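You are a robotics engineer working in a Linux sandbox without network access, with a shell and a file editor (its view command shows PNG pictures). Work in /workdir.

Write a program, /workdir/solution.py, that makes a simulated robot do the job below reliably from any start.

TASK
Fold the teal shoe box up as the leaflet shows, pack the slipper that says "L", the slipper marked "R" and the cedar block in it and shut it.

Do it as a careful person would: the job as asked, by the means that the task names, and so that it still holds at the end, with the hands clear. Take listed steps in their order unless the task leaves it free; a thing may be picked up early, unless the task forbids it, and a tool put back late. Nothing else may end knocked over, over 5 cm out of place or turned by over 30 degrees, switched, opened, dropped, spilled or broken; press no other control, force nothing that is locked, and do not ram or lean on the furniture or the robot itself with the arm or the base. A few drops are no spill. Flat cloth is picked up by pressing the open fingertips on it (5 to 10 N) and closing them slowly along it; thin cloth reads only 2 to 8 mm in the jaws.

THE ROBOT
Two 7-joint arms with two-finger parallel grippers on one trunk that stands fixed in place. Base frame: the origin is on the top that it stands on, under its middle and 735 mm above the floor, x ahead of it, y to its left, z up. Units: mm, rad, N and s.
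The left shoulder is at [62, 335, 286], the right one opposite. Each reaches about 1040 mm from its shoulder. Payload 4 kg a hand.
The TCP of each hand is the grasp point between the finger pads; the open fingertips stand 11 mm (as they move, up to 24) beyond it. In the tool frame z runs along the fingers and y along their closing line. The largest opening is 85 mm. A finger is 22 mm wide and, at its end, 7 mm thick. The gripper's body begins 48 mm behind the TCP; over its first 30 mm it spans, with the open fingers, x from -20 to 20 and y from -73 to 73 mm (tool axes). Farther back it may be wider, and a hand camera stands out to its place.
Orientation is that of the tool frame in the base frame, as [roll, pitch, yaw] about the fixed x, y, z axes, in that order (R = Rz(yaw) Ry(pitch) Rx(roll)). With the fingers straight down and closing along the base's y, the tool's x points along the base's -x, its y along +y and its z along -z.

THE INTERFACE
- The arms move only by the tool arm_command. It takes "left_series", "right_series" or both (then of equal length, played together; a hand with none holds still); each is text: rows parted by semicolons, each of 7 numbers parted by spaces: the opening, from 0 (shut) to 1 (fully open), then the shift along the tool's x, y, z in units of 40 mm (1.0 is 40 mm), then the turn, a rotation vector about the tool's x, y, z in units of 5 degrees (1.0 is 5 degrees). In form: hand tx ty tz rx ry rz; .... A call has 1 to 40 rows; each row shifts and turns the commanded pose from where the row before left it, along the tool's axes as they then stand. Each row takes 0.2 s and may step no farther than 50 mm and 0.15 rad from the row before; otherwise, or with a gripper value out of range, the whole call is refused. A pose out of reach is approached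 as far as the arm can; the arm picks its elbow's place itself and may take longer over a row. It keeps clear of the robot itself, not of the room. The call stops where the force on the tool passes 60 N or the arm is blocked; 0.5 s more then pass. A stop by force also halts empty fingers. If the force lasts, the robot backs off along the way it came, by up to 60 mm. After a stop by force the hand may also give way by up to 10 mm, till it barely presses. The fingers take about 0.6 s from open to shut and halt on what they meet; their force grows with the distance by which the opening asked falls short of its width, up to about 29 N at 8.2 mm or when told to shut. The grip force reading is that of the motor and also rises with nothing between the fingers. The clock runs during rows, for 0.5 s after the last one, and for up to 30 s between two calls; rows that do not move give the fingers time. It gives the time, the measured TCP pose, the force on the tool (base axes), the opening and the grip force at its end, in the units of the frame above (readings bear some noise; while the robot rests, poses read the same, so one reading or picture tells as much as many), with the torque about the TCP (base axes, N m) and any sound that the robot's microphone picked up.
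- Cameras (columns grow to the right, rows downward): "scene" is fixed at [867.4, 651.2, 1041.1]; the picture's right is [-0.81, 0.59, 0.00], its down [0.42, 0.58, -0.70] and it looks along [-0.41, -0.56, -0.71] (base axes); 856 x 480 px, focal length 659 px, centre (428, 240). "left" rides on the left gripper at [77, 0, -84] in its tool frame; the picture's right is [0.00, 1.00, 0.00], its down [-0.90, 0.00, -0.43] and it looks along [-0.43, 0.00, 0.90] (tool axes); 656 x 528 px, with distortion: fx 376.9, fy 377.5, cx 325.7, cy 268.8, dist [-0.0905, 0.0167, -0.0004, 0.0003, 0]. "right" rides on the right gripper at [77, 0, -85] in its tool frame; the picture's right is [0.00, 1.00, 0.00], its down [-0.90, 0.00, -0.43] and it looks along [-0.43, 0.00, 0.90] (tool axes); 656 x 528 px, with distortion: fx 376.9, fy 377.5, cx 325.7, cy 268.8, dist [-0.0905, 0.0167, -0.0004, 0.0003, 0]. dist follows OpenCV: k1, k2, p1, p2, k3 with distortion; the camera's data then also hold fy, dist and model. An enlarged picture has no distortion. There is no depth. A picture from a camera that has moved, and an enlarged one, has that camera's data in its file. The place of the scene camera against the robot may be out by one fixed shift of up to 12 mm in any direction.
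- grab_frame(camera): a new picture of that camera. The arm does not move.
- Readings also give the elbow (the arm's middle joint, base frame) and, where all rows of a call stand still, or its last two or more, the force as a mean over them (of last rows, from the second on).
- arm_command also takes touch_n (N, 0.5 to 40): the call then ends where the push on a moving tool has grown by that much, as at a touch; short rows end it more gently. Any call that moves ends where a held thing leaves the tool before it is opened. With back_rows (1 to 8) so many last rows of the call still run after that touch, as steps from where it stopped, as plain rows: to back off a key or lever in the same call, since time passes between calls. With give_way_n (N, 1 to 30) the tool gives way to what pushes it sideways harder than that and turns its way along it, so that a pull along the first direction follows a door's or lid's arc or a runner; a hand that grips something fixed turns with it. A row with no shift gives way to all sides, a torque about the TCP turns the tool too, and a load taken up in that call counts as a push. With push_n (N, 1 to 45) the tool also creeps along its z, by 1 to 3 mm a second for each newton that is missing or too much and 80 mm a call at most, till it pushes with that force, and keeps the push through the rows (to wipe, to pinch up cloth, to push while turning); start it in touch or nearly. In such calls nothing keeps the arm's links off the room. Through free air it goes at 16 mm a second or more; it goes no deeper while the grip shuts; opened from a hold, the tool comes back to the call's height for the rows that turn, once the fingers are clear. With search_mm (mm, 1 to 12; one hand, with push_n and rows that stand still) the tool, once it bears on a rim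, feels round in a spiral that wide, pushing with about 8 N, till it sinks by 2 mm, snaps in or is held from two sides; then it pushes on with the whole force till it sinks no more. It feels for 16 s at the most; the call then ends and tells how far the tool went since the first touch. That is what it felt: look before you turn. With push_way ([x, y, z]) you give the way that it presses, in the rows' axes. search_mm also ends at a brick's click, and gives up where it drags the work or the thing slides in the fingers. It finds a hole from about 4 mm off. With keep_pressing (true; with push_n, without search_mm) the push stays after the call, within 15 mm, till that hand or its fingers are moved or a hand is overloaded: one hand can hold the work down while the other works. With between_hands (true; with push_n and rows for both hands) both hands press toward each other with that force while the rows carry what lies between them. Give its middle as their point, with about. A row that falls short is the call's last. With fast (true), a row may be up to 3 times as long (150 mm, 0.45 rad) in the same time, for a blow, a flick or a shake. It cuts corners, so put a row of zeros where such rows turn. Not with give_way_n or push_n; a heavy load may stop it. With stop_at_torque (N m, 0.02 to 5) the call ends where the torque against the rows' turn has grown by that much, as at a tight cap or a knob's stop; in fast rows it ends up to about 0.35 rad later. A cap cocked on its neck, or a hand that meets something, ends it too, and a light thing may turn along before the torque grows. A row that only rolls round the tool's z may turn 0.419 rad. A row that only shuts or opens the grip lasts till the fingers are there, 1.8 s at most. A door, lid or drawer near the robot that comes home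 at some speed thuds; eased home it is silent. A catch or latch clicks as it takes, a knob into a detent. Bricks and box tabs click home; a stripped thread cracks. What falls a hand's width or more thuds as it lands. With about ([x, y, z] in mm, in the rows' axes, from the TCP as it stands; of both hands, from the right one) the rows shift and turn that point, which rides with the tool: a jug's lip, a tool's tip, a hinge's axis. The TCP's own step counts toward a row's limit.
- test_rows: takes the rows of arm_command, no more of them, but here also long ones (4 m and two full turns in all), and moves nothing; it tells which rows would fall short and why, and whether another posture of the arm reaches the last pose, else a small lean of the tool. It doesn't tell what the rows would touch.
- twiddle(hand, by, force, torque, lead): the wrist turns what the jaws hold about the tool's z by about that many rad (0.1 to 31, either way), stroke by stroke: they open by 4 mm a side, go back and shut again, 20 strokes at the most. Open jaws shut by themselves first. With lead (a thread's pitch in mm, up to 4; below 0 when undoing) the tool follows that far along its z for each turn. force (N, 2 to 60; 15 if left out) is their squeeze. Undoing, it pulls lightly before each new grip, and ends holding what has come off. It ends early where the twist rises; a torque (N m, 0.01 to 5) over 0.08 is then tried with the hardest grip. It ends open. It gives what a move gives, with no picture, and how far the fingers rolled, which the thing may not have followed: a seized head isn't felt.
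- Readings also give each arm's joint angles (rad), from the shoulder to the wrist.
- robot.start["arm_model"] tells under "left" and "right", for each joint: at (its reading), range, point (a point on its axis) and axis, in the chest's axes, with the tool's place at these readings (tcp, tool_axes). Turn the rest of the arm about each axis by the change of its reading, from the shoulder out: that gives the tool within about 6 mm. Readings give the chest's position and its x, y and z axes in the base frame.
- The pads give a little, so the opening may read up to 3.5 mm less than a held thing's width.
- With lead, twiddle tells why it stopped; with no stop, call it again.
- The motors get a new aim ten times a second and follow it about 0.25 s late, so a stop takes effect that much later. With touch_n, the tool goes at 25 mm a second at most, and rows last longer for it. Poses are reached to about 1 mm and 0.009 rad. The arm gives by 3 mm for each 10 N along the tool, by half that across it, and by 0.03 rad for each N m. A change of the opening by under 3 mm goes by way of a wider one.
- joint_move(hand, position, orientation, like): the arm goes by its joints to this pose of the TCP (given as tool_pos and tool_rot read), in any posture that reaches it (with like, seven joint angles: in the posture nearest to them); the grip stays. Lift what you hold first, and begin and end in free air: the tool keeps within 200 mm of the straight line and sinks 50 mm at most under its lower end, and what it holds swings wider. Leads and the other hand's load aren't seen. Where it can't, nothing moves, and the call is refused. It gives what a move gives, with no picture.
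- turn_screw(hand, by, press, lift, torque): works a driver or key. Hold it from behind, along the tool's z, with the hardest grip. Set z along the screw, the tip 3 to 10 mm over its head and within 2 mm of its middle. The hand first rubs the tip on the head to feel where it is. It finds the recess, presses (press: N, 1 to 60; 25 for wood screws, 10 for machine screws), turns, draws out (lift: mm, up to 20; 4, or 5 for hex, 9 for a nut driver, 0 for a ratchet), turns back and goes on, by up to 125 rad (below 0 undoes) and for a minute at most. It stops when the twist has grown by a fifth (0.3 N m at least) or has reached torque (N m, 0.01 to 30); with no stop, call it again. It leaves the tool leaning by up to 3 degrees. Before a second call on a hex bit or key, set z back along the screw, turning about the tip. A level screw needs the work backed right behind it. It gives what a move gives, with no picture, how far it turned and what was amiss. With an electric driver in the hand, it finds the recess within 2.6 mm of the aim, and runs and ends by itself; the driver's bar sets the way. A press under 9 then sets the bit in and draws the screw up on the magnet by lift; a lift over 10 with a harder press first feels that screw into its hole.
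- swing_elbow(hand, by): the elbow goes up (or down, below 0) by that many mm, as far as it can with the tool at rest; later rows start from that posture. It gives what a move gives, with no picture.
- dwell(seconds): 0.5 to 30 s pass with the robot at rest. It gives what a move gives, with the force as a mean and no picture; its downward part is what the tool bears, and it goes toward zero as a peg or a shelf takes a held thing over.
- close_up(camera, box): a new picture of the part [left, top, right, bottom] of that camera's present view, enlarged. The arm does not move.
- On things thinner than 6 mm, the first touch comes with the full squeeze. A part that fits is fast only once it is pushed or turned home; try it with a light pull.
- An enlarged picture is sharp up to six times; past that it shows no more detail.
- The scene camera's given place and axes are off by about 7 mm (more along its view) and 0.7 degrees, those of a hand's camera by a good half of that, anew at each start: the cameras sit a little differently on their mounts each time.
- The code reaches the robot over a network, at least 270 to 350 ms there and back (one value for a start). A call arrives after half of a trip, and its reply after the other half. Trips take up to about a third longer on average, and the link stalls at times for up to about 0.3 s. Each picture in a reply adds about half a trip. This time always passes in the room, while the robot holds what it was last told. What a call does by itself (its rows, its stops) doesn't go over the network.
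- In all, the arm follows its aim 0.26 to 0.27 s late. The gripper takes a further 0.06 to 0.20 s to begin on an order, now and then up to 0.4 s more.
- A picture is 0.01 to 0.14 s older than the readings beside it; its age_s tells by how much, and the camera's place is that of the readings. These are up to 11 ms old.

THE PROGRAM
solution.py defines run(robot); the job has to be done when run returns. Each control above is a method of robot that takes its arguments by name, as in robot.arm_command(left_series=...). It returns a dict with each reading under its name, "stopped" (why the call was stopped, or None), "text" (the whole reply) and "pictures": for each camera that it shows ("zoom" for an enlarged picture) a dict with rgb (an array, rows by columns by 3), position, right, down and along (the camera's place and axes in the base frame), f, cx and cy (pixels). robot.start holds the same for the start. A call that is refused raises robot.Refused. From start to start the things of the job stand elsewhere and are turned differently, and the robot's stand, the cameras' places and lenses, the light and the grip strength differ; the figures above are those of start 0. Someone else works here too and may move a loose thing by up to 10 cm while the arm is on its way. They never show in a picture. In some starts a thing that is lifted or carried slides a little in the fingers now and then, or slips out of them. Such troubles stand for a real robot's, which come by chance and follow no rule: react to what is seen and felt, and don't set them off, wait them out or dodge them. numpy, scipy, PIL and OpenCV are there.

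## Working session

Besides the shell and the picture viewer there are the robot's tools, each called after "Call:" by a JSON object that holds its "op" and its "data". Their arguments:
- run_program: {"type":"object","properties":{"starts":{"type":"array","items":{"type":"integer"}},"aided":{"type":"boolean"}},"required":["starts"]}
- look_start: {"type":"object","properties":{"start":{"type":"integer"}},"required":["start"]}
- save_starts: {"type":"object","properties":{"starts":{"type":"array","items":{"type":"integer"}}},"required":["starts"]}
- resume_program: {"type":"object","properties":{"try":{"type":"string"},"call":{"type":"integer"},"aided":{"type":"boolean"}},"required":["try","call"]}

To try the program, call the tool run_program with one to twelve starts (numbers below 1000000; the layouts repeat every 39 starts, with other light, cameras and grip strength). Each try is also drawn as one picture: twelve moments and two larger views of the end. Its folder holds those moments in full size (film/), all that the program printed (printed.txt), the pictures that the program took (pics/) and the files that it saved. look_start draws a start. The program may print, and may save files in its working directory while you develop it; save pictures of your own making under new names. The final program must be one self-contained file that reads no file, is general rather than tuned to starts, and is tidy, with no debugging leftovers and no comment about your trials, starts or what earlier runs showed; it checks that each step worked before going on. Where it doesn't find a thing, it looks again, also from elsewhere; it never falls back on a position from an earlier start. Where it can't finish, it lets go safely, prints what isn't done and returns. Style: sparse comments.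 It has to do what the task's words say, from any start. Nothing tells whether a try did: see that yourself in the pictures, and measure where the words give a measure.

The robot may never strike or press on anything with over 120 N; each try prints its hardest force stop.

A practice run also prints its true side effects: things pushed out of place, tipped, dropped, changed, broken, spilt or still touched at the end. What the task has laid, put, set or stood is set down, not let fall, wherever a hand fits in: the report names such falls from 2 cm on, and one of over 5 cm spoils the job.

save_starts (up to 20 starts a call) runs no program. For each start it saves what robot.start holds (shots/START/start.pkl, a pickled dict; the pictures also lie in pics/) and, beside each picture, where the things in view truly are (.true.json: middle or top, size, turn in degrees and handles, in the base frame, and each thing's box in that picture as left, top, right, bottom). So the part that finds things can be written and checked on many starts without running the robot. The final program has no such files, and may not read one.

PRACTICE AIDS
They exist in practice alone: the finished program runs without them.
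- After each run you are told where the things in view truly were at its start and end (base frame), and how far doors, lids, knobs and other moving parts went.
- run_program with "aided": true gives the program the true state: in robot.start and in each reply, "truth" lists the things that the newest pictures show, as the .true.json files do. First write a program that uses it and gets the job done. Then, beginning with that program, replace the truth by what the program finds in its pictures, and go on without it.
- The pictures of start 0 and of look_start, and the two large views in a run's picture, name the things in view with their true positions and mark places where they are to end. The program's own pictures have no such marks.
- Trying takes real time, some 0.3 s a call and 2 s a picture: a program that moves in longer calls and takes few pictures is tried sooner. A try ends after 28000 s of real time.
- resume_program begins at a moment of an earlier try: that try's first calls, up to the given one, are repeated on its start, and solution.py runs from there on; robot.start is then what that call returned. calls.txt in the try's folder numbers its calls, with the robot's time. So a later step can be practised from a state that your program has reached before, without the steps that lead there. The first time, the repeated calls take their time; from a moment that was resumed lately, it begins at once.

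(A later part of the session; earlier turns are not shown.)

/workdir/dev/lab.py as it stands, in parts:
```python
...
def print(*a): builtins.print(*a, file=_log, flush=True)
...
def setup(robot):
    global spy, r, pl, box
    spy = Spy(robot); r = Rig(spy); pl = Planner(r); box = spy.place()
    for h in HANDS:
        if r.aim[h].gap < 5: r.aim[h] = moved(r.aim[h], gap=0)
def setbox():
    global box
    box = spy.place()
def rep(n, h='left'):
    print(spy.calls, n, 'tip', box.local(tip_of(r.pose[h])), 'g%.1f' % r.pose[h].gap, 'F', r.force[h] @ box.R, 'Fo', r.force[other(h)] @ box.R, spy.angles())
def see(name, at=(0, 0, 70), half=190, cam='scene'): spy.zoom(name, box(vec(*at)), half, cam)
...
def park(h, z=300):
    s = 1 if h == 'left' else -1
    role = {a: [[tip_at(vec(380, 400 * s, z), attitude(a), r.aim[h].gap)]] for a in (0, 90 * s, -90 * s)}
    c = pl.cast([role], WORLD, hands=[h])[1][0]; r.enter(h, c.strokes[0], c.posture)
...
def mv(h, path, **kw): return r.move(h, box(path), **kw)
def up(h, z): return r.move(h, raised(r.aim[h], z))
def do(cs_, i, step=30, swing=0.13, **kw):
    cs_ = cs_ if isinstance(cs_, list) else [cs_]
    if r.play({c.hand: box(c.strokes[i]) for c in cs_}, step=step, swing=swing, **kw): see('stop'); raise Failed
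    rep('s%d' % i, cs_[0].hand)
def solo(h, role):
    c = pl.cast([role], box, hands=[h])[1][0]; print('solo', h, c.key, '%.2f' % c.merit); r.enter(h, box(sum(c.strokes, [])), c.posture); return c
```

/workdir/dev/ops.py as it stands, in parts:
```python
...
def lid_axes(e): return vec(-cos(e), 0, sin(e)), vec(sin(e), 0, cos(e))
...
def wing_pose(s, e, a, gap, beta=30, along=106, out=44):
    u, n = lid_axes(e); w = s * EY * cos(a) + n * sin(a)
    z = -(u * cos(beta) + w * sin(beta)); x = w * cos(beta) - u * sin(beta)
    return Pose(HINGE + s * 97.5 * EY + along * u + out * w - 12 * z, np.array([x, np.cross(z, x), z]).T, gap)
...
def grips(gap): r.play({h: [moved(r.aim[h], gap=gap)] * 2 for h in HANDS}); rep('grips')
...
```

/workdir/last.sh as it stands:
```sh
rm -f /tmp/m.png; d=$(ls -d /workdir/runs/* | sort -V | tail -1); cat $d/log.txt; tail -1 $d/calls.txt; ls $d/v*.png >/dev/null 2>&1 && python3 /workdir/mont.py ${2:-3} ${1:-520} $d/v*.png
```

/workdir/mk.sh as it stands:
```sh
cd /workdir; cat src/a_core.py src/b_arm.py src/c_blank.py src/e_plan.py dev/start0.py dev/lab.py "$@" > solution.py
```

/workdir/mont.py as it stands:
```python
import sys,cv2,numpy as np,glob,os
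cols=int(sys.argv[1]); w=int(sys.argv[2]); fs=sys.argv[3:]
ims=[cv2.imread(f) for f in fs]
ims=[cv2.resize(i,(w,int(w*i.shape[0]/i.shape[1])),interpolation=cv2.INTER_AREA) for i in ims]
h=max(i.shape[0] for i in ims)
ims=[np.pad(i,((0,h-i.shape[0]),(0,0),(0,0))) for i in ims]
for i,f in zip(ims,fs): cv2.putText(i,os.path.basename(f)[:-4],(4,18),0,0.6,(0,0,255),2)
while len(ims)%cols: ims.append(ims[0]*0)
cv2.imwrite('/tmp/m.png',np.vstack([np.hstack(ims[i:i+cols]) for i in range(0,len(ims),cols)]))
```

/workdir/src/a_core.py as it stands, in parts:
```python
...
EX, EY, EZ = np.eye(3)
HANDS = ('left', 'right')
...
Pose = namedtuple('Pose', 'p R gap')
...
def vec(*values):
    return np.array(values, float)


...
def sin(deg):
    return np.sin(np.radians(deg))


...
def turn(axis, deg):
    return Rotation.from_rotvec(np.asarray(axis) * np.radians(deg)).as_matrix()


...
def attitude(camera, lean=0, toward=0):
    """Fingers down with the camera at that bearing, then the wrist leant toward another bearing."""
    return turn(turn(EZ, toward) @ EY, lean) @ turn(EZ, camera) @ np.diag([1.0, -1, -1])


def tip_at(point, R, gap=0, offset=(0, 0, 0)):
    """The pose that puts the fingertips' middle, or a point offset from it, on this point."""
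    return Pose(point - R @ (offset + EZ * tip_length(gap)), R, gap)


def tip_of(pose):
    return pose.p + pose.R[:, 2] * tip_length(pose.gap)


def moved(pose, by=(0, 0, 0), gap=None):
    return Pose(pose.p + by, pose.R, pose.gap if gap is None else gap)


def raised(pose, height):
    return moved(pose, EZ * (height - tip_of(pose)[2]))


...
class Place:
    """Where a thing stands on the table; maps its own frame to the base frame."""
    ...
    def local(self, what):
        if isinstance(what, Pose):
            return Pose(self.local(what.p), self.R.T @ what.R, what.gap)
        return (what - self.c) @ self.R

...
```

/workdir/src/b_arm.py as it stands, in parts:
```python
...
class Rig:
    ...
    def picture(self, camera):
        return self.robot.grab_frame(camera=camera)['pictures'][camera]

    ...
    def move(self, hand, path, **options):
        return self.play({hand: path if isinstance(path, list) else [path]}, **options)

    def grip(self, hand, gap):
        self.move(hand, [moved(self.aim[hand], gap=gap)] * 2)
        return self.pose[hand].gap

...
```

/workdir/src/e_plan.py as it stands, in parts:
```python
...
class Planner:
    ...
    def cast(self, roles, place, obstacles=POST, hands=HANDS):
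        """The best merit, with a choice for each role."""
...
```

View /tmp/m.png

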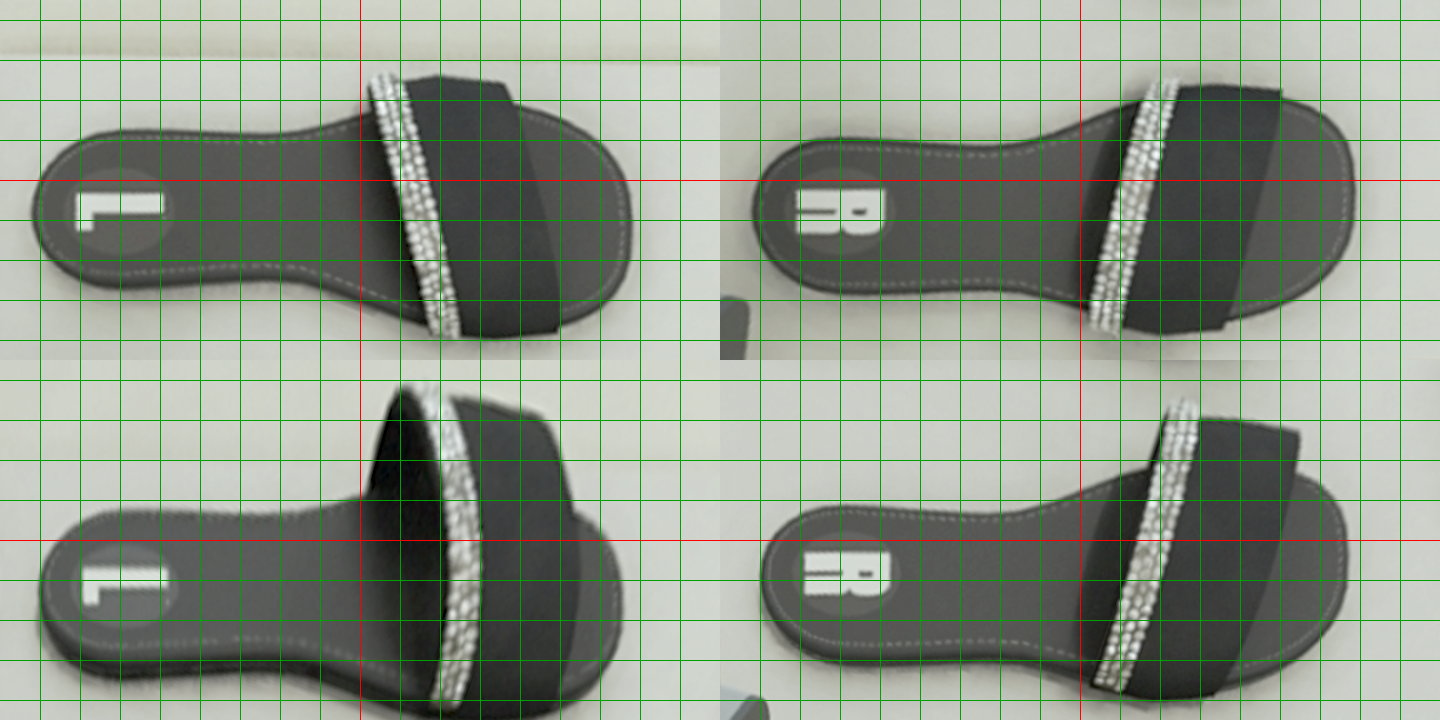

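```bash
cd /workdir && cat chk.py
```

```text
import pickle,sys
for f in ('a_core','b_arm','c_blank','e_plan'): exec(open(f'/workdir/src/{f}.py').read())
def hand_boxes(gap):
    t=tip_length(gap); g=gap/2; B=[]
    for s in (1,-1):
        Y=lambda a,b: sorted((s*a,s*b))
        B+=[('tip',[-11,11],Y(g,g+6.5),[t-6,t]),('pad',[-11,11],Y(g,g+12.5),[t-44,t-6])]
        for k in range(6):
            u=(k+.5)/6; B.append(('link',[-20,20],Y(g*(1-u)+8*u if k<4 else 0,(g+28)*(1-u)+(62+11*gap/85)*u+3),[(t-44)*(1-(k+1)/6)-62*(k+1)/6,(t-44)*(1-k/6)-62*k/6]))
    B+=[('palm',[-20,20],[-62-11*gap/85,62+11*gap/85],[-78,-62]),('palm',[-20,20],[-30,30],[-62,-48]),('body',[-40,40],[-40,40],[-330,-78]),('aux',[-55,0],[-25,25],[-121,-80]),('cam',[0,95],[-24,24],[-125,-78])]
    return B
def cloud(angles,d=3):
    out={}
    for n,(R,sh) in fold(angles).items():
        o=PANELS[n].outline; lo,hi=o.min(0),o.max(0); poly=o[:,:2].astype(np.float32)
        pts=[(x,y,1.5) for x in np.arange(lo[0],hi[0],d) for y in np.arange(lo[1],hi[1],d) if cv2.pointPolygonTest(poly,(x,y),False)>=0]
        pts+=[a+(b-a)*t for a,b in zip(o,np.roll(o,1,0)) for t in np.linspace(0,1,int(np.linalg.norm(b-a)/d)+2)]
        out[n]=np.array(pts)@R.T+sh
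    return out
def hit(pose,angles,lim=10,C=None):
    C=C or cloud(angles); res={}
    for n,P in C.items():
        L=(P-pose.p)@pose.R
        for part,*b in hand_boxes(pose.gap):
            b=np.array(b); q=np.abs(L-b.mean(1))-(b[:,1]-b[:,0])/2
            d=(np.linalg.norm(np.maximum(q,0),axis=1)+np.minimum(q.max(1),0)).min()-1.5
            if d<lim: res[n,part]=min(res.get((n,part),99),d)
    for part,*b in hand_boxes(pose.gap):
        z=min((pose.p+pose.R@np.array(c))[2] for c in itertools.product(*b))
        if z<lim: res['table',part]=min(z,res.get(('table',part),99))
    return ' '.join(f"{n if isinstance(n,str) else n[0]+'%+d'%n[1]}/{p}:{d:.0f}" for (n,p),d in res.items())
def state(**k):
    a={}
    for n,v in k.items():
        n=n.replace('_',' ')
        if n in PANELS: a[n]=v
        else: a[n,1],a[n,-1]=v if isinstance(v,tuple) else (v,v)
    return a
```

```bash
cd /workdir && cat > dev/ops2.py <<'EOF'
def pack_role(src, grip, spots, gap, z0=8, leans=(0, 15, -15, 28, -28)):
    role = {}
    for lean in leans:
        for cam in (0, 180):
            for x, y, z, yaw, roll in spots:
                g = tip_at(grip + EZ * 11 * abs(sin(lean)), attitude(cam, lean, 0), gap)
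                R = turn(EY, roll) @ turn(EZ, yaw)
                a = box.local(src(moved(g, EZ * z0, 85))); b = Pose(R @ g.p + vec(x, y, z), R @ g.R, 0)
                role[lean, cam, x, yaw] = [[raised(a, 170)], [moved(a, -a.R[:, 2] * 50), a], [raised(moved(a, gap=0), 170)], [raised(b, 170)], [moved(b, EZ * 12)], [moved(b, -EZ * 4)]]
    return role
def pack(t, grip, spots, gap):
    c, = cast(pack_role(Place(*t['centre'][:2], t['yaw']), grip, spots, gap)); h = c.hand
    do(c, 1); r.grip(h, 0); rep('grip', h); do(c, 2); r.grip(h, 0); rep('weigh', h); do(c, 3); see('held', tuple(box.local(tip_of(r.pose[h]))), 150); do(c, 4)
    print(mv(h, c.strokes[5], step=2, touch_n=3)); rep('down', h); see('down', half=150)
    r.grip(h, r.pose[h].gap + 9); r.move(h, [moved(r.aim[h], -r.aim[h].R[:, 2] * 60), raised(r.aim[h], 170)]); rep('out', h); setbox()
    return c
def handview(name, h):
    spy.n += 1; cv2.imwrite('v%02d_%s.png' % (spy.n, name), r.picture(h)['rgb'][:, :, ::-1])
EOF
cat > dev/e9.py <<'EOF'
def run(robot):
    setup(robot); L, R = spy.slippers; B = spy.truth['cedar block']
    c = pack(L, vec(32, 0, 11), [(-27, 0, 10, a, 14) for a in (90, -90)], 62); a = c.key[3]
    c = pack(R, vec(32, 0, 11), [(25, 0, 10, -a, -14)], 62)
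    c = pack(B, vec(0, 0, 4), [(-27, -42 * np.sign(a), 9, k, 0) for k in (90, -90)], 30)
    solo(c.hand, {k: [[tip_at(vec(0, 0, 150), attitude(k, 10, k + 180), 85)]] for k in (90, -90)}); handview('end', c.hand); print(spy.slippers, spy.truth['cedar block'])
    park('left'); see('end')
EOF
sh mk.sh dev/ops.py dev/ops2.py dev/e9.py
```

```text
(no output)
```

Call:
{"op": "resume_program", "data": {"try": "033_start14", "call": 127, "aided": true}}

```text
start 14: the program ran to its end; ended at 417 s after 49 calls; force stops 0; side effects: none; picture: runs/036_start14/film.png
truly, at the start (base frame, mm): teal shoe box middle [280.0, -57.0, 2.0], turned 103.0 degrees; slipper middle [218.0, 381.0, 25.0], turned 21.0 degrees; teal shoe box inside top [276.0, -58.0, 3.0], turned 103.0 degrees; slipper middle [250.0, 293.0, 25.0], turned 18.0 degrees; cedar block middle [361.0, 383.0, 17.0], turned -66.0 degrees; teal shoe box right front ear middle [356.0, 103.0, 2.0], turned to -0.0 degrees (shut 90.0, open 0.0); teal shoe box front wall middle [388.0, -32.0, 2.0], turned to 0.0 degrees (shut 90.0, open 0.0); teal shoe box right outer wall middle [248.0, 84.0, 2.0], turned to 0.0 degrees (shut 90.0, open 0.0); teal shoe box right wall top middle [239.0, 123.0, 2.0], turned to 0.0 degrees (shut 90.0, open 0.0); teal shoe box right inner wall middle [230.0, 162.0, 2.0], turned to 0.0 degrees (shut 90.0, open 0.0); teal shoe box left front ear middle [418.0, -168.0, 2.0], turned to -0.0 degrees (shut 90.0, open 0.0); teal shoe box right back ear middle [143.0, 54.0, 2.0], turned to 0.0 degrees (shut 90.0, open 0.0); teal shoe box back wall middle [172.0, -82.0, 2.0], turned to -0.0 degrees (shut 90.0, open 0.0); teal shoe box left outer wall middle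 [313.0, -198.0, 2.0], turned to 0.0 degrees (shut 90.0, open 0.0); teal shoe box left wall top middle [322.0, -237.0, 2.0], turned to 0.0 degrees (shut 90.0, open 0.0); teal shoe box left back ear middle [205.0, -217.0, 2.0], turned to 0.0 degrees (shut 90.0, open 0.0)
truly, at the end (base frame, mm): teal shoe box middle [357.0, -88.0, 2.0], turned 91.0 degrees; slipper middle [329.0, -86.0, 20.0], turned 91.0 degrees; teal shoe box inside top [353.0, -88.0, 3.0], turned 91.0 degrees; slipper middle [392.0, -88.0, 20.0], turned -87.0 degrees; cedar block middle [331.0, -130.0, 19.0], turned 91.0 degrees; teal shoe box left lid wing middle [225.0, -214.0, 125.0], turned to 1.0 degrees (shut 90.0, open 0.0); teal shoe box left wall top middle [358.0, -193.0, 75.0], turned to 86.8 degrees (shut 90.0, open 0.0); white work board middle [276.0, 352.0, 4.0], turned -70.0 degrees; teal shoe box left outer wall middle [358.0, -197.0, 38.0], turned to 89.6 degrees (shut 90.0, open 0.0); teal shoe box left front ear middle [400.0, -193.0, 38.0], turned to 89.6 degrees (shut 90.0, open 0.0); teal shoe box left inner wall middle [358.0, -189.0, 39.0], turned to 92.6 degrees (shut 90.0, open 0.0); teal shoe box left back ear middle [315.0, -194.0, 39.0], turned to 89.6 degrees (shut 90.0, open 0.0); teal shoe box lid middle [225.0, -89.0, 124.0], turned to -42.0 degrees (shut 90.0, open 0.0); teal shoe box tuck flap middle [148.0, -90.0, 196.0], turned to -1.4 degrees (shut 90.0, open 0.0); teal shoe box front wall middle [433.0, -87.0, 38.0], turned to 87.7 degrees (shut 90.0, open 0.0); teal shoe box back wall middle [280.0, -89.0, 38.0], turned to 85.3 degrees (shut 90.0, open 0.0)
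truly, parts that move: teal shoe box right front ear turns from 90 (shut) to 0 (open) degrees: -0 at the start, -0 to 89.6 on the way, 89.6 at the end; teal shoe box front wall turns from 90 (shut) to 0 (open) degrees: 0 at the start, 0 to 87.7 on the way, 87.7 at the end; teal shoe box right outer wall turns from 90 (shut) to 0 (open) degrees: 0 at the start, 0 to 89.6 on the way, 89.6 at the end; teal shoe box right wall top turns from 90 (shut) to 0 (open) degrees: 0 at the start, 0 to 93.7 on the way, 93.7 at the end; teal shoe box right inner wall turns from 90 (shut) to 0 (open) degrees: 0 at the start, 0 to 85.8 on the way, 85.8 at the end; teal shoe box left front ear turns from 90 (shut) to 0 (open) degrees: -0 at the start, -0 to 89.6 on the way, 89.6 at the end; teal shoe box right back ear turns from 90 (shut) to 0 (open) degrees: 0 at the start, 0 to 89.6 on the way, 89.6 at the end; teal shoe box back wall turns from 90 (shut) to 0 (open) degrees: -0 at the start, -0 to 85.3 on the way, 85.3 at the end
```

```bash
cd /workdir && sh last.sh 380 4
```

```text
cast 0.29 [('left', (15, 0, -27, 90), 0.29)] 0.1s
5 s1 tip [-104.8  481.1   28.4] g85.2 F [ 0.3 -0.1 -0.9] Fo [ 0.1 -0.8  0.2] box [361, -87, 2] a1 t0 bw=85 fw=88 lfe=90 liw=93 llw=1 low=90 lwt=87 l=-42 rbe=90 riw=86 row=90 rwt=94 tf=-1
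6 grip tip [-106.1  480.5   21.4] g61.0 F [-0.1  0.5  2.8] Fo [-0.3  0.2  0. ] box [361, -87, 2] a1 t0 
7 s2 tip [-104.5  480.2  177.7] g61.0 F [ 0.3 -0.2 -0.9] Fo [-0.2 -0.1 -0.9] box [361, -87, 2] a1 t0 
8 weigh tip [-104.5  480.1  177.4] g61.0 F [-0.  -1.3 -0.8] Fo [ 0.3 -0.2  0.3] box [361, -87, 2] a1 t0 
9 s3 tip [-23.3  31.4 174.7] g61.0 F [0.1 0.7 0. ] Fo [-0.4 -0.4 -0.1] box [361, -87, 2] a1 t0 
12 s4 tip [-23.3  33.1  34.8] g61.0 F [-0.  -0.4 -0.2] Fo [-0.2  1.2  0.6] box [361, -87, 2] a1 t0 lbe=90 rfe=90
   >> 13 arm_command ["stopped in row 8 (left hand): the force on the tool changed by as much as was asked; the commanded pose now lies on the row's line, as far along as the tool got"]
stopped in row 8 (left hand): the force on the tool changed by as much as was asked; the commanded pose now lies on the row's line, as far along as the tool got
13 down tip [-24.   32.   22.9] g61.0 F [-0.4 -0.2  1.4] Fo [ 0.1 -0.5 -1.2] box [362, -87, 2] a1 t0 
16 out tip [-22.4  33.1 169.4] g70.3 F [-0.3 -0.2 -0.3] Fo [ 0.6 -0.5 -0.6] box [362, -87, 2] a1 t0 
cast 0.28 [('left', (15, 0, 25, -90), 0.28)] 0.0s
20 s1 tip [-73.9 391.6  27.9] g85.3 F [ 0.3  0.5 -0.2] Fo [ 0.8 -0.1  0.1] box [362, -87, 2] a1 t0 
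21 grip tip [-76.  390.5  21.7] g60.9 F [0.5 0.9 0.4] Fo [-0.6  1.3  0. ] box [362, -87, 2] a1 t0 
22 s2 tip [-74.2 392.7 176.6] g60.9 F [ 0.2 -0.4 -0.5] Fo [ 0.   0.1 -0.1] box [362, -87, 2] a1 t0 
23 weigh tip [-74.1 392.6 176.3] g60.9 F [-0.5 -0.7 -0.9] Fo [ 0.1 -0.2 -0.5] box [362, -87, 2] a1 t0 
24 s3 tip [ 21.9 -30.9 173.2] g60.9 F [0.1 0.8 0.3] Fo [-0.5 -0.3 -0.3] box [362, -87, 2] a1 t0 
26 s4 tip [ 21.5 -32.6  35.5] g60.9 F [-0.6  0.4 -0.2] Fo [ 0.2 -0.3  0.2] box [362, -87, 2] a1 t0 
   >> 27 arm_command ["stopped in row 5 (left hand): the force on the tool changed by as much as was asked; the commanded pose now lies on the row's line, as far along as the tool got"]
stopped in row 5 (left hand): the force on the tool changed by as much as was asked; the commanded pose now lies on the row's line, as far along as the tool got
27 down tip [ 22.1 -32.1  29.1] g60.9 F [0.6 0.9 0.1] Fo [-0.3 -0.6  0.2] box [361, -87, 2] a1 t0 
30 out tip [ 21.  -31.6 169.9] g69.7 F [-0.4  0.3 -0.1] Fo [-0.4  0.3  0.3] box [361, -87, 2] a1 t0 
cast 0.30 [('left', (0, 0, -27, 90), 0.3)] 0.1s
34 s1 tip [  7.2 470.2  24.1] g85.3 F [ 0.4 -0.5  0. ] Fo [ 0.1 -1.1  0.2] box [361, -87, 2] a1 t0 
35 grip tip [  7.3 469.7  11.7] g29.9 F [0.1 0.1 0.1] Fo [-0.4 -0.2 -0.3] box [361, -87, 2] a1 t0 
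36 s2 tip [  7.6 470.4 170.5] g29.9 F [-0.2  0.  -0.4] Fo [-0.3  0.3 -0.2] box [361, -87, 2] a1 t0 
37 weigh tip [  7.7 470.4 170. ] g29.9 F [-0.4  0.8  0. ] Fo [-0.1  0.6  0.6] box [361, -87, 2] a1 t0 
38 s3 tip [-26.9 -41.3 171.4] g29.9 F [ 1.4 -0.4 -0.4] Fo [ 0.7  0.2 -0.3] box [361, -87, 2] a1 t0 
40 s4 tip [-25.4 -41.9  24.4] g29.9 F [-0.3  0.1  0.4] Fo [ 0.8  0.8 -1. ] box [361, -87, 2] a1 t0 
   >> 41 arm_command ["stopped in row 6 (left hand): the force on the tool changed by as much as was asked; the commanded pose now lies on the row's line, as far along as the tool got"]
stopped in row 6 (left hand): the force on the tool changed by as much as was asked; the commanded pose now lies on the row's line, as far along as the tool got
41 down tip [-27.4 -42.4  17.4] g29.9 F [-0.2  0.   0.3] Fo [ 0.9 -0.2  0.1] box [361, -87, 2] a1 t0 
44 out tip [-27.2 -40.9 169.8] g38.8 F [ 0.9 -0.1  0.4] Fo [ 0.4  0.5 -0.5] box [357, -88, 2] a1 t0 
solo left 90 0.30
[{'name': 'slipper', 'centre': [329.0, -86.0, 20.0], 'size': [152.0, 64.0, 34.0], 'yaw': 91.0, 'tilt': 0, 'foot_top_z': [3.0, 37.0]}, {'name': 'slipper', 'centre': [392.0, -88.0, 20.0], 'size': [152.0, 64.0, 34.0], 'yaw': -87.0, 'tilt': 0, 'foot_top_z': [3.0, 37.0]}] {'name': 'cedar block', 'centre': [331.0, -130.0, 19.0], 'size': [60.0, 30.0, 17.0], 'yaw': 91.0, 'tilt': 0, 'foot_top_z': [10.0, 27.0]}
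176 416.8 s close_up
```

View /tmp/m.png

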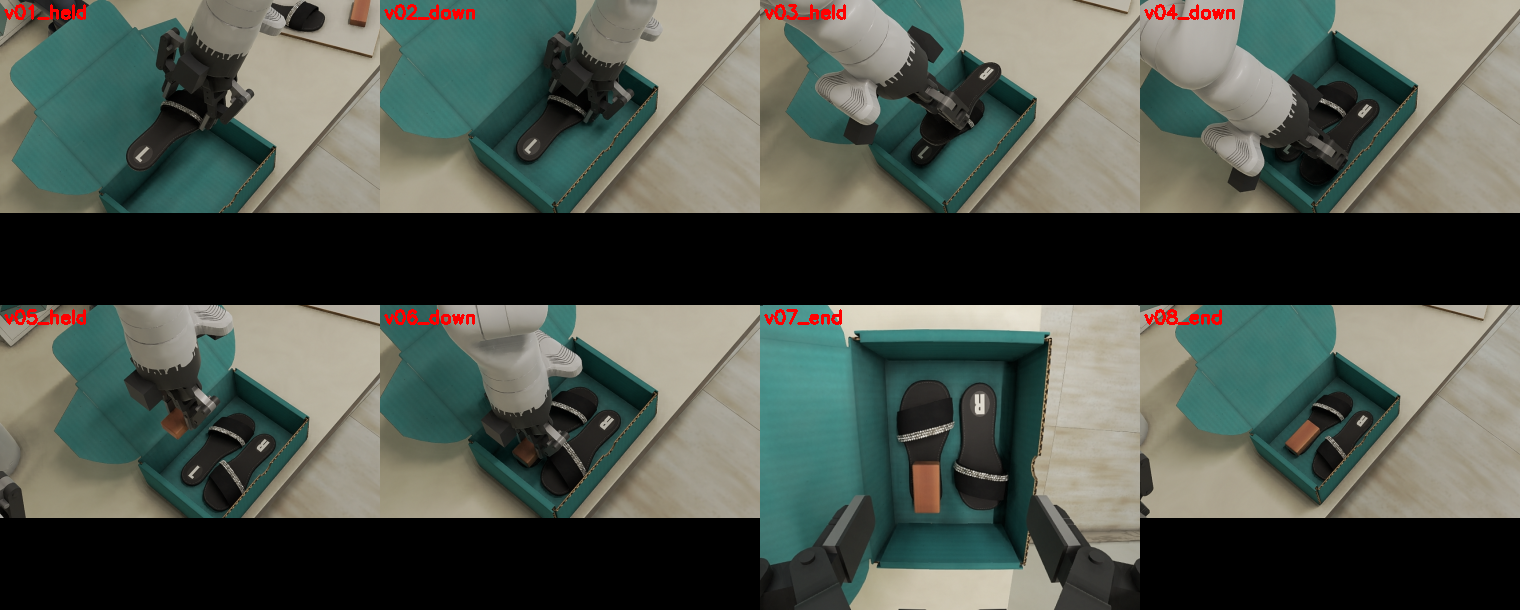

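```bash
cd /workdir; cat runs/034_start14/log.txt | cut -c1-250 | tail -8; tail -22 runs/033_start14/log.txt | cut -c1-250; ls runs/033_start14
```

```text
[{'name': 'slipper', 'centre': [218.0, 381.0, 25.0], 'size': [152.0, 64.0, 34.0], 'yaw': 21.0, 'tilt': 0, 'foot_top_z': [8.0, 42.0]}, {'name': 'slipper', 'centre': [250.0, 293.0, 25.0], 'size': [152.0, 64.0, 34.0], 'yaw': 18.0, 'tilt': 0, 'foot_top_z
18 s2 tip [ 0.4 76.3 86.7] g85.1 F [ 0.3  0.8 -0.3] Fo [-5.2 -0.3 18.8] box [361, -87, 2] a1 t0 rbe=89 rfe=89 riw=8 row=87 rwt=81
19 s3 tip [ 1.2 91.5 25.2] g49.7 F [-0.5  4.5 10.4] Fo [-6.5 -1.7 14.8] box [361, -87, 2] a1 t0 rbe=92 rfe=90 riw=50 row=90 rwt=99
20 s4 tip [  0.4 105.3  24.8] g9.4 F [0.5 1.3 3.8] Fo [-2.3  1.2 15.1] box [361, -87, 2] a1 t0 rbe=90 riw=108 rwt=72
   >> 21 arm_command ['heard: click, click']
21 s5 tip [ -0.6 105.3  16.5] g9.4 F [-0.1  2.6  0.7] Fo [-3.5 -1.8 16. ] box [361, -87, 2] a1 t0 riw=96 rwt=84
22 s6 tip [  2.2 104.3   7. ] g9.7 F [-6.4  7.3 31.8] Fo [-1.3 -2.2 17.8] box [362, -88, 2] a1 t0 riw=86 rwt=94
23 s7 tip [ -0.3 104.3  10.9] g9.7 F [ 1.  -0.2 -0.8] Fo [-1.4 -1.8 12.3] box [361, -88, 3] a1 t1 riw=87
26 done tip [ -0.6 105.8 171.8] g40.3 F [ 0.1 -0.4  1.4] Fo [0.6 0.7 0.2] box [361, -87, 2] a1 t0 lwt=87 riw=86
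34 True tip [ 28.2 487.1 299.6] g40.3 F [ 0.3  0.3 -0.6] Fo [-0.7  1.  -0.6] box [361, -87, 2] a1 t0 l=-42 tf=-1
cast -0.37 [('left', (5, 0), 0.26), ('right', (5, 12), 0.25)] 0.1s
37 s1 tip [-59.1 142.8 165.8] g10.2 F [-0.1 -0.4 -0.7] Fo [-0.8  0.5 -0.1] box [425, -99, 2] a-6 t0 l=-36 rlw=1
39 grips tip [-58.3 142.6 165.7] g0.0 F [-0.2 -0.3  0.4] Fo [-0.2 -0.3  0.1] box [425, -99, 2] a-6 t0 
41 s2 tip [-21.5 113.7 159.8] g0.0 F [ 0.3 -0.3  0.1] Fo [ 0.3 -1.   1.3] box [425, -99, 2] a-6 t0 
43 grips tip [-21.3 113.7 160.8] g30.0 F [-0.5 -0.7 -0.3] Fo [-0.9  0.   0.3] box [425, -99, 2] a-6 t0 
44 s3 tip [ 28.8 129.8 179.6] g30.0 F [-0.1 -0.2  0.5] Fo [-0.3 -0.3 -0.5] box [425, -99, 2] a-6 t0 
49 True tip [-95.8 492.6 299.8] g30.0 F [ 0.4 -0.5  0. ] Fo [0.7 0.1 0.2] box [425, -99, 2] a-6 t0 
cast 0.23 [('right', (0, 90), 0.23)] 0.0s
52 s1 tip [-170.9   -0.2  226.4] g85.3 F [ 0.  -0.2  0.3] Fo [ 0.4  0.3 -0.1] box [426, -99, 2] a-6 t0 l=-38
54 pinch tip [-171.    -0.1  213.2] g0.1 F [-0.2 -0.  -0.3] Fo [-0.2  0.2  0.1] box [426, -99, 2] a-6 t0 
55 s2 tip [-161.3   -0.9  212.3] g0.1 F [ 0.2  0.1 -0.4] Fo [-0.8  0.8  0. ] box [426, -99, 2] a-6 t0 
57 s3 tip [-143.9   -0.6  284.4] g60.4 F [-0.5  0.8 -0.4] Fo [ 0.8 -0.5  0.4] box [426, -99, 2] a-6 t0 
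63 True tip [-97.8 491.3 299.6] g30.0 F [-0.3 -0.7  0.1] Fo [ 0.6  1.1 -0.4] box [426, -99, 2] a-6 t0 
calls.txt
film
film.png
log.txt
pics
printed.txt
solution.py
v01_sides.png
v02_look.png
v03_w0.png
v04_w1.png
v05_look.png
v06_f0.png
v07_f1.png
v08_look.png
```

```bash
cd /workdir && cat >> dev/ops2.py <<'EOF'
HINGE = vec(-80, 0, 74.3)
def wing_role(s, e, mid=95, top=120):
    role = {}
    for beta in (15, 5):
      for lean in (0, 12):
        at = lambda a, gap=0: wing_pose(s, mid, a, gap, beta, 100, 46); g = at(0); end = at(58)
        edge = lambda k: HINGE + 122 * lid_axes(k)[0]
        over = lambda k, dx: tip_at(vec(edge(k)[0] + dx, 146 * s, edge(k)[2] - np.interp(k, [e, 90], [24, 36])), attitude(90 * s, lean, 0), 85)
        turns = (0, 20, 40, 60, 80, 100, top, 90, 58, 58, 58) if s > 0 else (0, 20, 40, 60, 60, 60, 60, 90, top, 90, 58)
        role[beta, lean] = [[moved(over(e, 15), EZ * 80)], [over(e, 15)]] + [[over(k, 40)] for k in np.linspace(e, 90, 4)] + [[moved(g, EX * gap * .45, gap) for gap in (70, 55, 40, 25, 10)],
            [at(a) for a in turns], [moved(end, -end.R[:, 2] * 30 + end.R[:, 0] * 50, 30)]]
    return role
def wings(e):
    cs_ = cast(wing_role(1, e), wing_role(-1, e)); do(cs_, 1, 20); see('w0', (-50, 0, 150), 220)
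    for i in range(2, 7): do(cs_, i, 5)
    see('w0', (-50, 0, 150), 220); grips(0)
    do(cs_, 7, 15, .12); see('w1', (-50, 0, 150), 220); grips(30); do(cs_, 8); setbox()
def lid_e():
    for h in HANDS: up(h, 310)
    park('right'); park('left'); see('look', (-50, 0, 150), 220); rep('lid' in spy.fresh); setbox()
    return 85.3 + spy.truth['lid']['now']
def flap_role(e, low=38):
    role = {}
    for top in (75, 65, 55):
      for lean in (-15, 0):
        for cam in (90, -90):
            crease = lambda k: HINGE + 145 * lid_axes(k)[0]
            at = lambda k, l, gap=0, d=58: Pose(crease(k) - attitude(cam, l, 0)[:, 2] * d, attitude(cam, l, 0), gap)
            g = at(e - 0.12 * (90 - e), lean, 85)
            role[top, lean, cam] = [[moved(g, EZ * 70)], [g], [at(k, l) for k, l in zip(np.linspace(e, low, 7), np.linspace(lean, top, 7))], [at(k, l) for k, l in zip(np.linspace(low, 65, 4), np.linspace(top, 40, 4))], [at(65, 40, 60, 130)]]
    return role
def flap(e):
    c, = cast(flap_role(e)); do(c, 1); see('f0', (-120, 0, 150), 220); r.grip(c.hand, 0); rep('pinch', c.hand); do(c, 2, 20, .1); see('f1', (-120, 0, 150), 220); do(c, 3, 15, .1); r.grip(c.hand, 60); do(c, 4); setbox()
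EOF
cat > dev/e9.py <<'EOF'
def run(robot):
    setup(robot); see('a'); wings(43.3); e = lid_e(); flap(e); lid_e()
EOF
sh mk.sh dev/ops.py dev/ops2.py dev/e9.py
```

```text
(no output)
```

Call:
{"op": "resume_program", "data": {"try": "036_start14", "call": 175, "aided": true}}

```text
start 14: the program ran to its end; ended at 505 s after 40 calls; force stops 0; side effects: none; picture: runs/037_start14/film.png
truly, at the start (base frame, mm): teal shoe box middle [280.0, -57.0, 2.0], turned 103.0 degrees; slipper middle [218.0, 381.0, 25.0], turned 21.0 degrees; teal shoe box inside top [276.0, -58.0, 3.0], turned 103.0 degrees; slipper middle [250.0, 293.0, 25.0], turned 18.0 degrees; cedar block middle [361.0, 383.0, 17.0], turned -66.0 degrees; teal shoe box right front ear middle [356.0, 103.0, 2.0], turned to -0.0 degrees (shut 90.0, open 0.0); teal shoe box front wall middle [388.0, -32.0, 2.0], turned to 0.0 degrees (shut 90.0, open 0.0); teal shoe box right outer wall middle [248.0, 84.0, 2.0], turned to 0.0 degrees (shut 90.0, open 0.0); teal shoe box right wall top middle [239.0, 123.0, 2.0], turned to 0.0 degrees (shut 90.0, open 0.0); teal shoe box right inner wall middle [230.0, 162.0, 2.0], turned to 0.0 degrees (shut 90.0, open 0.0); teal shoe box left front ear middle [418.0, -168.0, 2.0], turned to -0.0 degrees (shut 90.0, open 0.0); teal shoe box right back ear middle [143.0, 54.0, 2.0], turned to 0.0 degrees (shut 90.0, open 0.0); teal shoe box back wall middle [172.0, -82.0, 2.0], turned to -0.0 degrees (shut 90.0, open 0.0); teal shoe box left outer wall middle [313.0, -198.0, 2.0], turned to 0.0 degrees (shut 90.0, open 0.0); teal shoe box left wall top middle [322.0, -237.0, 2.0], turned to 0.0 degrees (shut 90.0, open 0.0); teal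 shoe box left back ear middle [205.0, -217.0, 2.0], turned to 0.0 degrees (shut 90.0, open 0.0)
truly, at the end (base frame, mm): teal shoe box middle [461.0, -87.0, 2.0], turned 90.0 degrees; slipper middle [426.0, -85.0, 20.0], turned 91.0 degrees; teal shoe box inside top [457.0, -87.0, 3.0], turned 90.0 degrees; slipper middle [487.0, -89.0, 20.0], turned -88.0 degrees; cedar block middle [426.0, -130.0, 19.0], turned 91.0 degrees; teal shoe box left lid wing middle [331.0, -212.0, 129.0], turned to -1.3 degrees (shut 90.0, open 0.0); teal shoe box left wall top middle [461.0, -192.0, 75.0], turned to 86.5 degrees (shut 90.0, open 0.0); white work board middle [276.0, 352.0, 4.0], turned -70.0 degrees; teal shoe box tuck flap middle [299.0, -87.0, 213.0], turned to 66.9 degrees (shut 90.0, open 0.0); teal shoe box left back ear middle [418.0, -192.0, 39.0], turned to 89.6 degrees (shut 90.0, open 0.0); teal shoe box left outer wall middle [461.0, -195.0, 38.0], turned to 89.6 degrees (shut 90.0, open 0.0); teal shoe box left inner wall middle [461.0, -188.0, 39.0], turned to 92.9 degrees (shut 90.0, open 0.0); teal shoe box lid middle [333.0, -87.0, 129.0], turned to -36.9 degrees (shut 90.0, open 0.0); teal shoe box left front ear middle [502.0, -192.0, 38.0], turned to 89.6 degrees (shut 90.0, open 0.0); teal shoe box right lid wing middle [331.0, 38.0, 130.0], turned to -0.6 degrees (shut 90.0, open 0.0); teal shoe box back wall middle [384.0, -87.0, 38.0], turned to 85.4 degrees (shut 90.0, open 0.0)
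truly, parts that move: teal shoe box right front ear turns from 90 (shut) to 0 (open) degrees: -0 at the start, -0 to 89.6 on the way, 89.6 at the end; teal shoe box front wall turns from 90 (shut) to 0 (open) degrees: 0 at the start, 0 to 87.7 on the way, 87.7 at the end; teal shoe box right outer wall turns from 90 (shut) to 0 (open) degrees: 0 at the start, 0 to 89.6 on the way, 89.6 at the end; teal shoe box right wall top turns from 90 (shut) to 0 (open) degrees: 0 at the start, 0 to 93.7 on the way, 93.7 at the end; teal shoe box right inner wall turns from 90 (shut) to 0 (open) degrees: 0 at the start, 0 to 85.8 on the way, 85.7 at the end; teal shoe box left front ear turns from 90 (shut) to 0 (open) degrees: -0 at the start, -0 to 89.6 on the way, 89.6 at the end; teal shoe box right back ear turns from 90 (shut) to 0 (open) degrees: 0 at the start, 0 to 89.6 on the way, 89.6 at the end; teal shoe box back wall turns from 90 (shut) to 0 (open) degrees: -0 at the start, -0 to 85.5 on the way, 85.4 at the end
```

```bash
cd /workdir && sh last.sh 380 4
```

```text
cast 0.13 [('left', (5, 0), 0.26), ('right', (5, 12), 0.25)] 0.1s
7 s1 tip [-154.2  145.7  132.6] g84.9 F [-0.6 -0.1 -0.9] Fo [ 0.9 -0.2 -0.3] box [357, -88, 2] a1 t0 bw=85 fw=88 lbe=90 lfe=90 liw=93 llw=1 low=90 lwt=87 l=-42 rbe=90 row=90 rwt=94 tf=-1
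9 s2 tip [-129.1  146.   134.3] g84.9 F [-0.4  0.   0.4] Fo [-0.7 -0.3  0.5] box [360, -86, 2] a1 t0 riw=86
10 s3 tip [-103.   146.1  150.3] g84.9 F [-0.5  0.4  0.9] Fo [-0.8 -0.2 -0.2] box [369, -84, 2] a2 t0 l=-32
11 s4 tip [-72.  145.6 159.6] g84.9 F [-0.2  0.6  0. ] Fo [-0.9 -0.7  0.9] box [392, -84, 2] a1 t0 l=-28 rlw=1
12 s5 tip [-38.7 146.3 160.2] g84.9 F [-0.6 -0.3  0.9] Fo [-0.6 -0.3  1.2] box [427, -82, 2] a1 t0 l=-29
13 s6 tip [-68.2 142.5 161.7] g10.0 F [-0.6  0.7  0.3] Fo [-0.6  0.2 -0.6] box [454, -85, 2] a1 t0 bw=86 llw=-2 l=-38 rlw=-2
15 grips tip [-67.7 142.5 161.5] g0.1 F [-0.1 -0.1  1.3] Fo [ 0.2 -0.1  0. ] box [458, -86, 2] a0 t0 bw=85 llw=-1 l=-41 rlw=-1
16 s7 tip [-33.8 121.4 157.1] g0.1 F [0.6 0.2 0.2] Fo [-0.1  0.8  0.6] box [460, -87, 2] a0 t0 l=-42
18 grips tip [-33.8 121.6 158.3] g30.2 F [-0.8 -0.3 -0.5] Fo [-0.8  0.1 -0.6] box [460, -87, 2] a0 t0 
19 s8 tip [ 13.8 149.7 181.7] g30.2 F [-0.1  0.9  0.2] Fo [ 0.9 -0.1 -0.6] box [460, -87, 2] a0 t0 
24 True tip [-81.  486.7 299.7] g30.2 F [-1.1 -0.4  0.4] Fo [-0.6  0.5  0.2] box [460, -87, 2] a0 t0 rfe=90
cast 0.03 [('right', (75, 0, 90), 0.03)] 0.1s
28 s1 tip [-196.    -1.1  210.6] g85.2 F [-0.5  0.3  0.5] Fo [-0.1  0.1 -0.3] box [460, -87, 2] a0 t0 
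30 pinch tip [-196.2   -0.9  198.5] g3.0 F [0.4 1.3 1.7] Fo [ 0.1 -0.3  0.1] box [452, -88, 2] a0 t0 l=-44 tf=48
31 s2 tip [-162.8   -0.3  173.4] g3.0 F [-2.  -1.1  3.1] Fo [-0.4  0.5  0.3] box [462, -87, 2] a0 t0 l=-46 tf=126
33 s3 tip [-119.8    0.1  232.5] g3.0 F [-0.8 -0.5  0.5] Fo [-0.2 -0.8 -0.5] box [461, -87, 0] a0 t9 l=-34 tf=70
35 s4 tip [-70.3  -1.5 289.9] g60.3 F [ 0.   0.3 -0.3] Fo [-0.2  0.   0.8] box [461, -87, 2] a0 t0 lwt=86 l=-37 tf=67
40 True tip [-81.8 486.8 300.3] g30.2 F [0.3 0.4 0.2] Fo [-0.8  0.  -1.2] box [461, -87, 2] a0 t0 
215 504.8 s close_up
```

View /tmp/m.png

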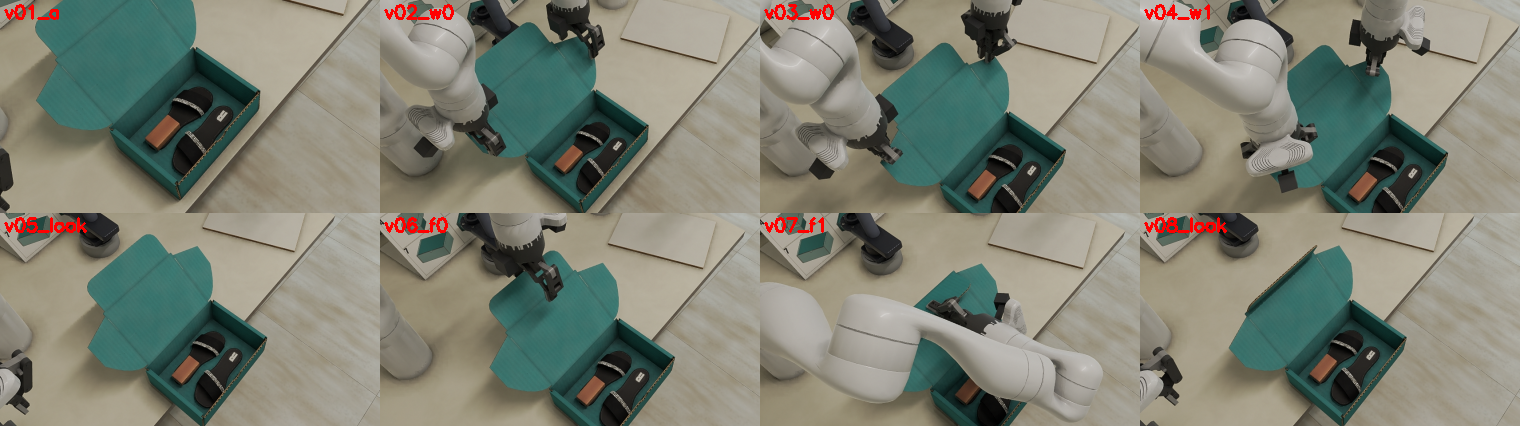

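```bash
cd /workdir && for d in 022 023 024 025 028 029 031 033; do echo == $d; grep -E " l=" runs/${d}_start14/log.txt | sed -E 's/F \[.*box/box/' | cut -c1-170 | head -8; done; python3 - <<'EOF'
import json,glob
for f in sorted(glob.glob('/workdir/runs/028_start14/*.txt')): print(f)
EOF
grep -i "lid" runs/028_start14/printed.txt | head
```

```text
== 022
== 023
== 024
7 swung tip [-86.1 104.5  52.2] g2.7 box [365, -95, 2] a-12 t0 bw=32 fw=72 l=-35
24 0 tip [   4.4 -148.6   29.8] g85.2 box [366, -95, 2] a-12 t0 fw=71 liw=6 low=3 lwt=87 l=-27
== 025
== 028
26 s2 tip [-86.1 104.8  52. ] g2.6 box [356, -88, 2] a0 t0 bw=31 l=-35 rbe=90
31 s2 tip [ -56.8 -105.6   51.7] g3.3 box [358, -87, 2] a1 t1 bw=63 lbe=90 llw=1 low=17 l=-34 rbe=88
39 s1 tip [   6.  -157.8   37.5] g85.2 box [360, -87, 2] a1 t0 fw=88 l=-44
== 029
== 031
== 033
3 s1 tip [   1.2 -159.4   34.1] g85.2 box [360, -87, 2] a1 t0 bw=89 fw=88 lbe=87 lfe=86 liw=68 llw=1 low=17 lwt=10 l=-44 rbe=90 rfe=86 riw=7 row=11 rwt=71
14 off tip [-34.4 106.6 165.7] g30.0 box [361, -87, 2] a1 t0 bw=85 lwt=88 l=-43 rbe=88
34 True tip [ 28.2 487.1 299.6] g40.3 box [361, -87, 2] a1 t0 l=-42 tf=-1
37 s1 tip [-59.1 142.8 165.8] g10.2 box [425, -99, 2] a-6 t0 l=-36 rlw=1
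52 s1 tip [-170.9   -0.2  226.4] g85.3 box [426, -99, 2] a-6 t0 l=-38
/workdir/runs/028_start14/calls.txt
/workdir/runs/028_start14/log.txt
/workdir/runs/028_start14/printed.txt
```

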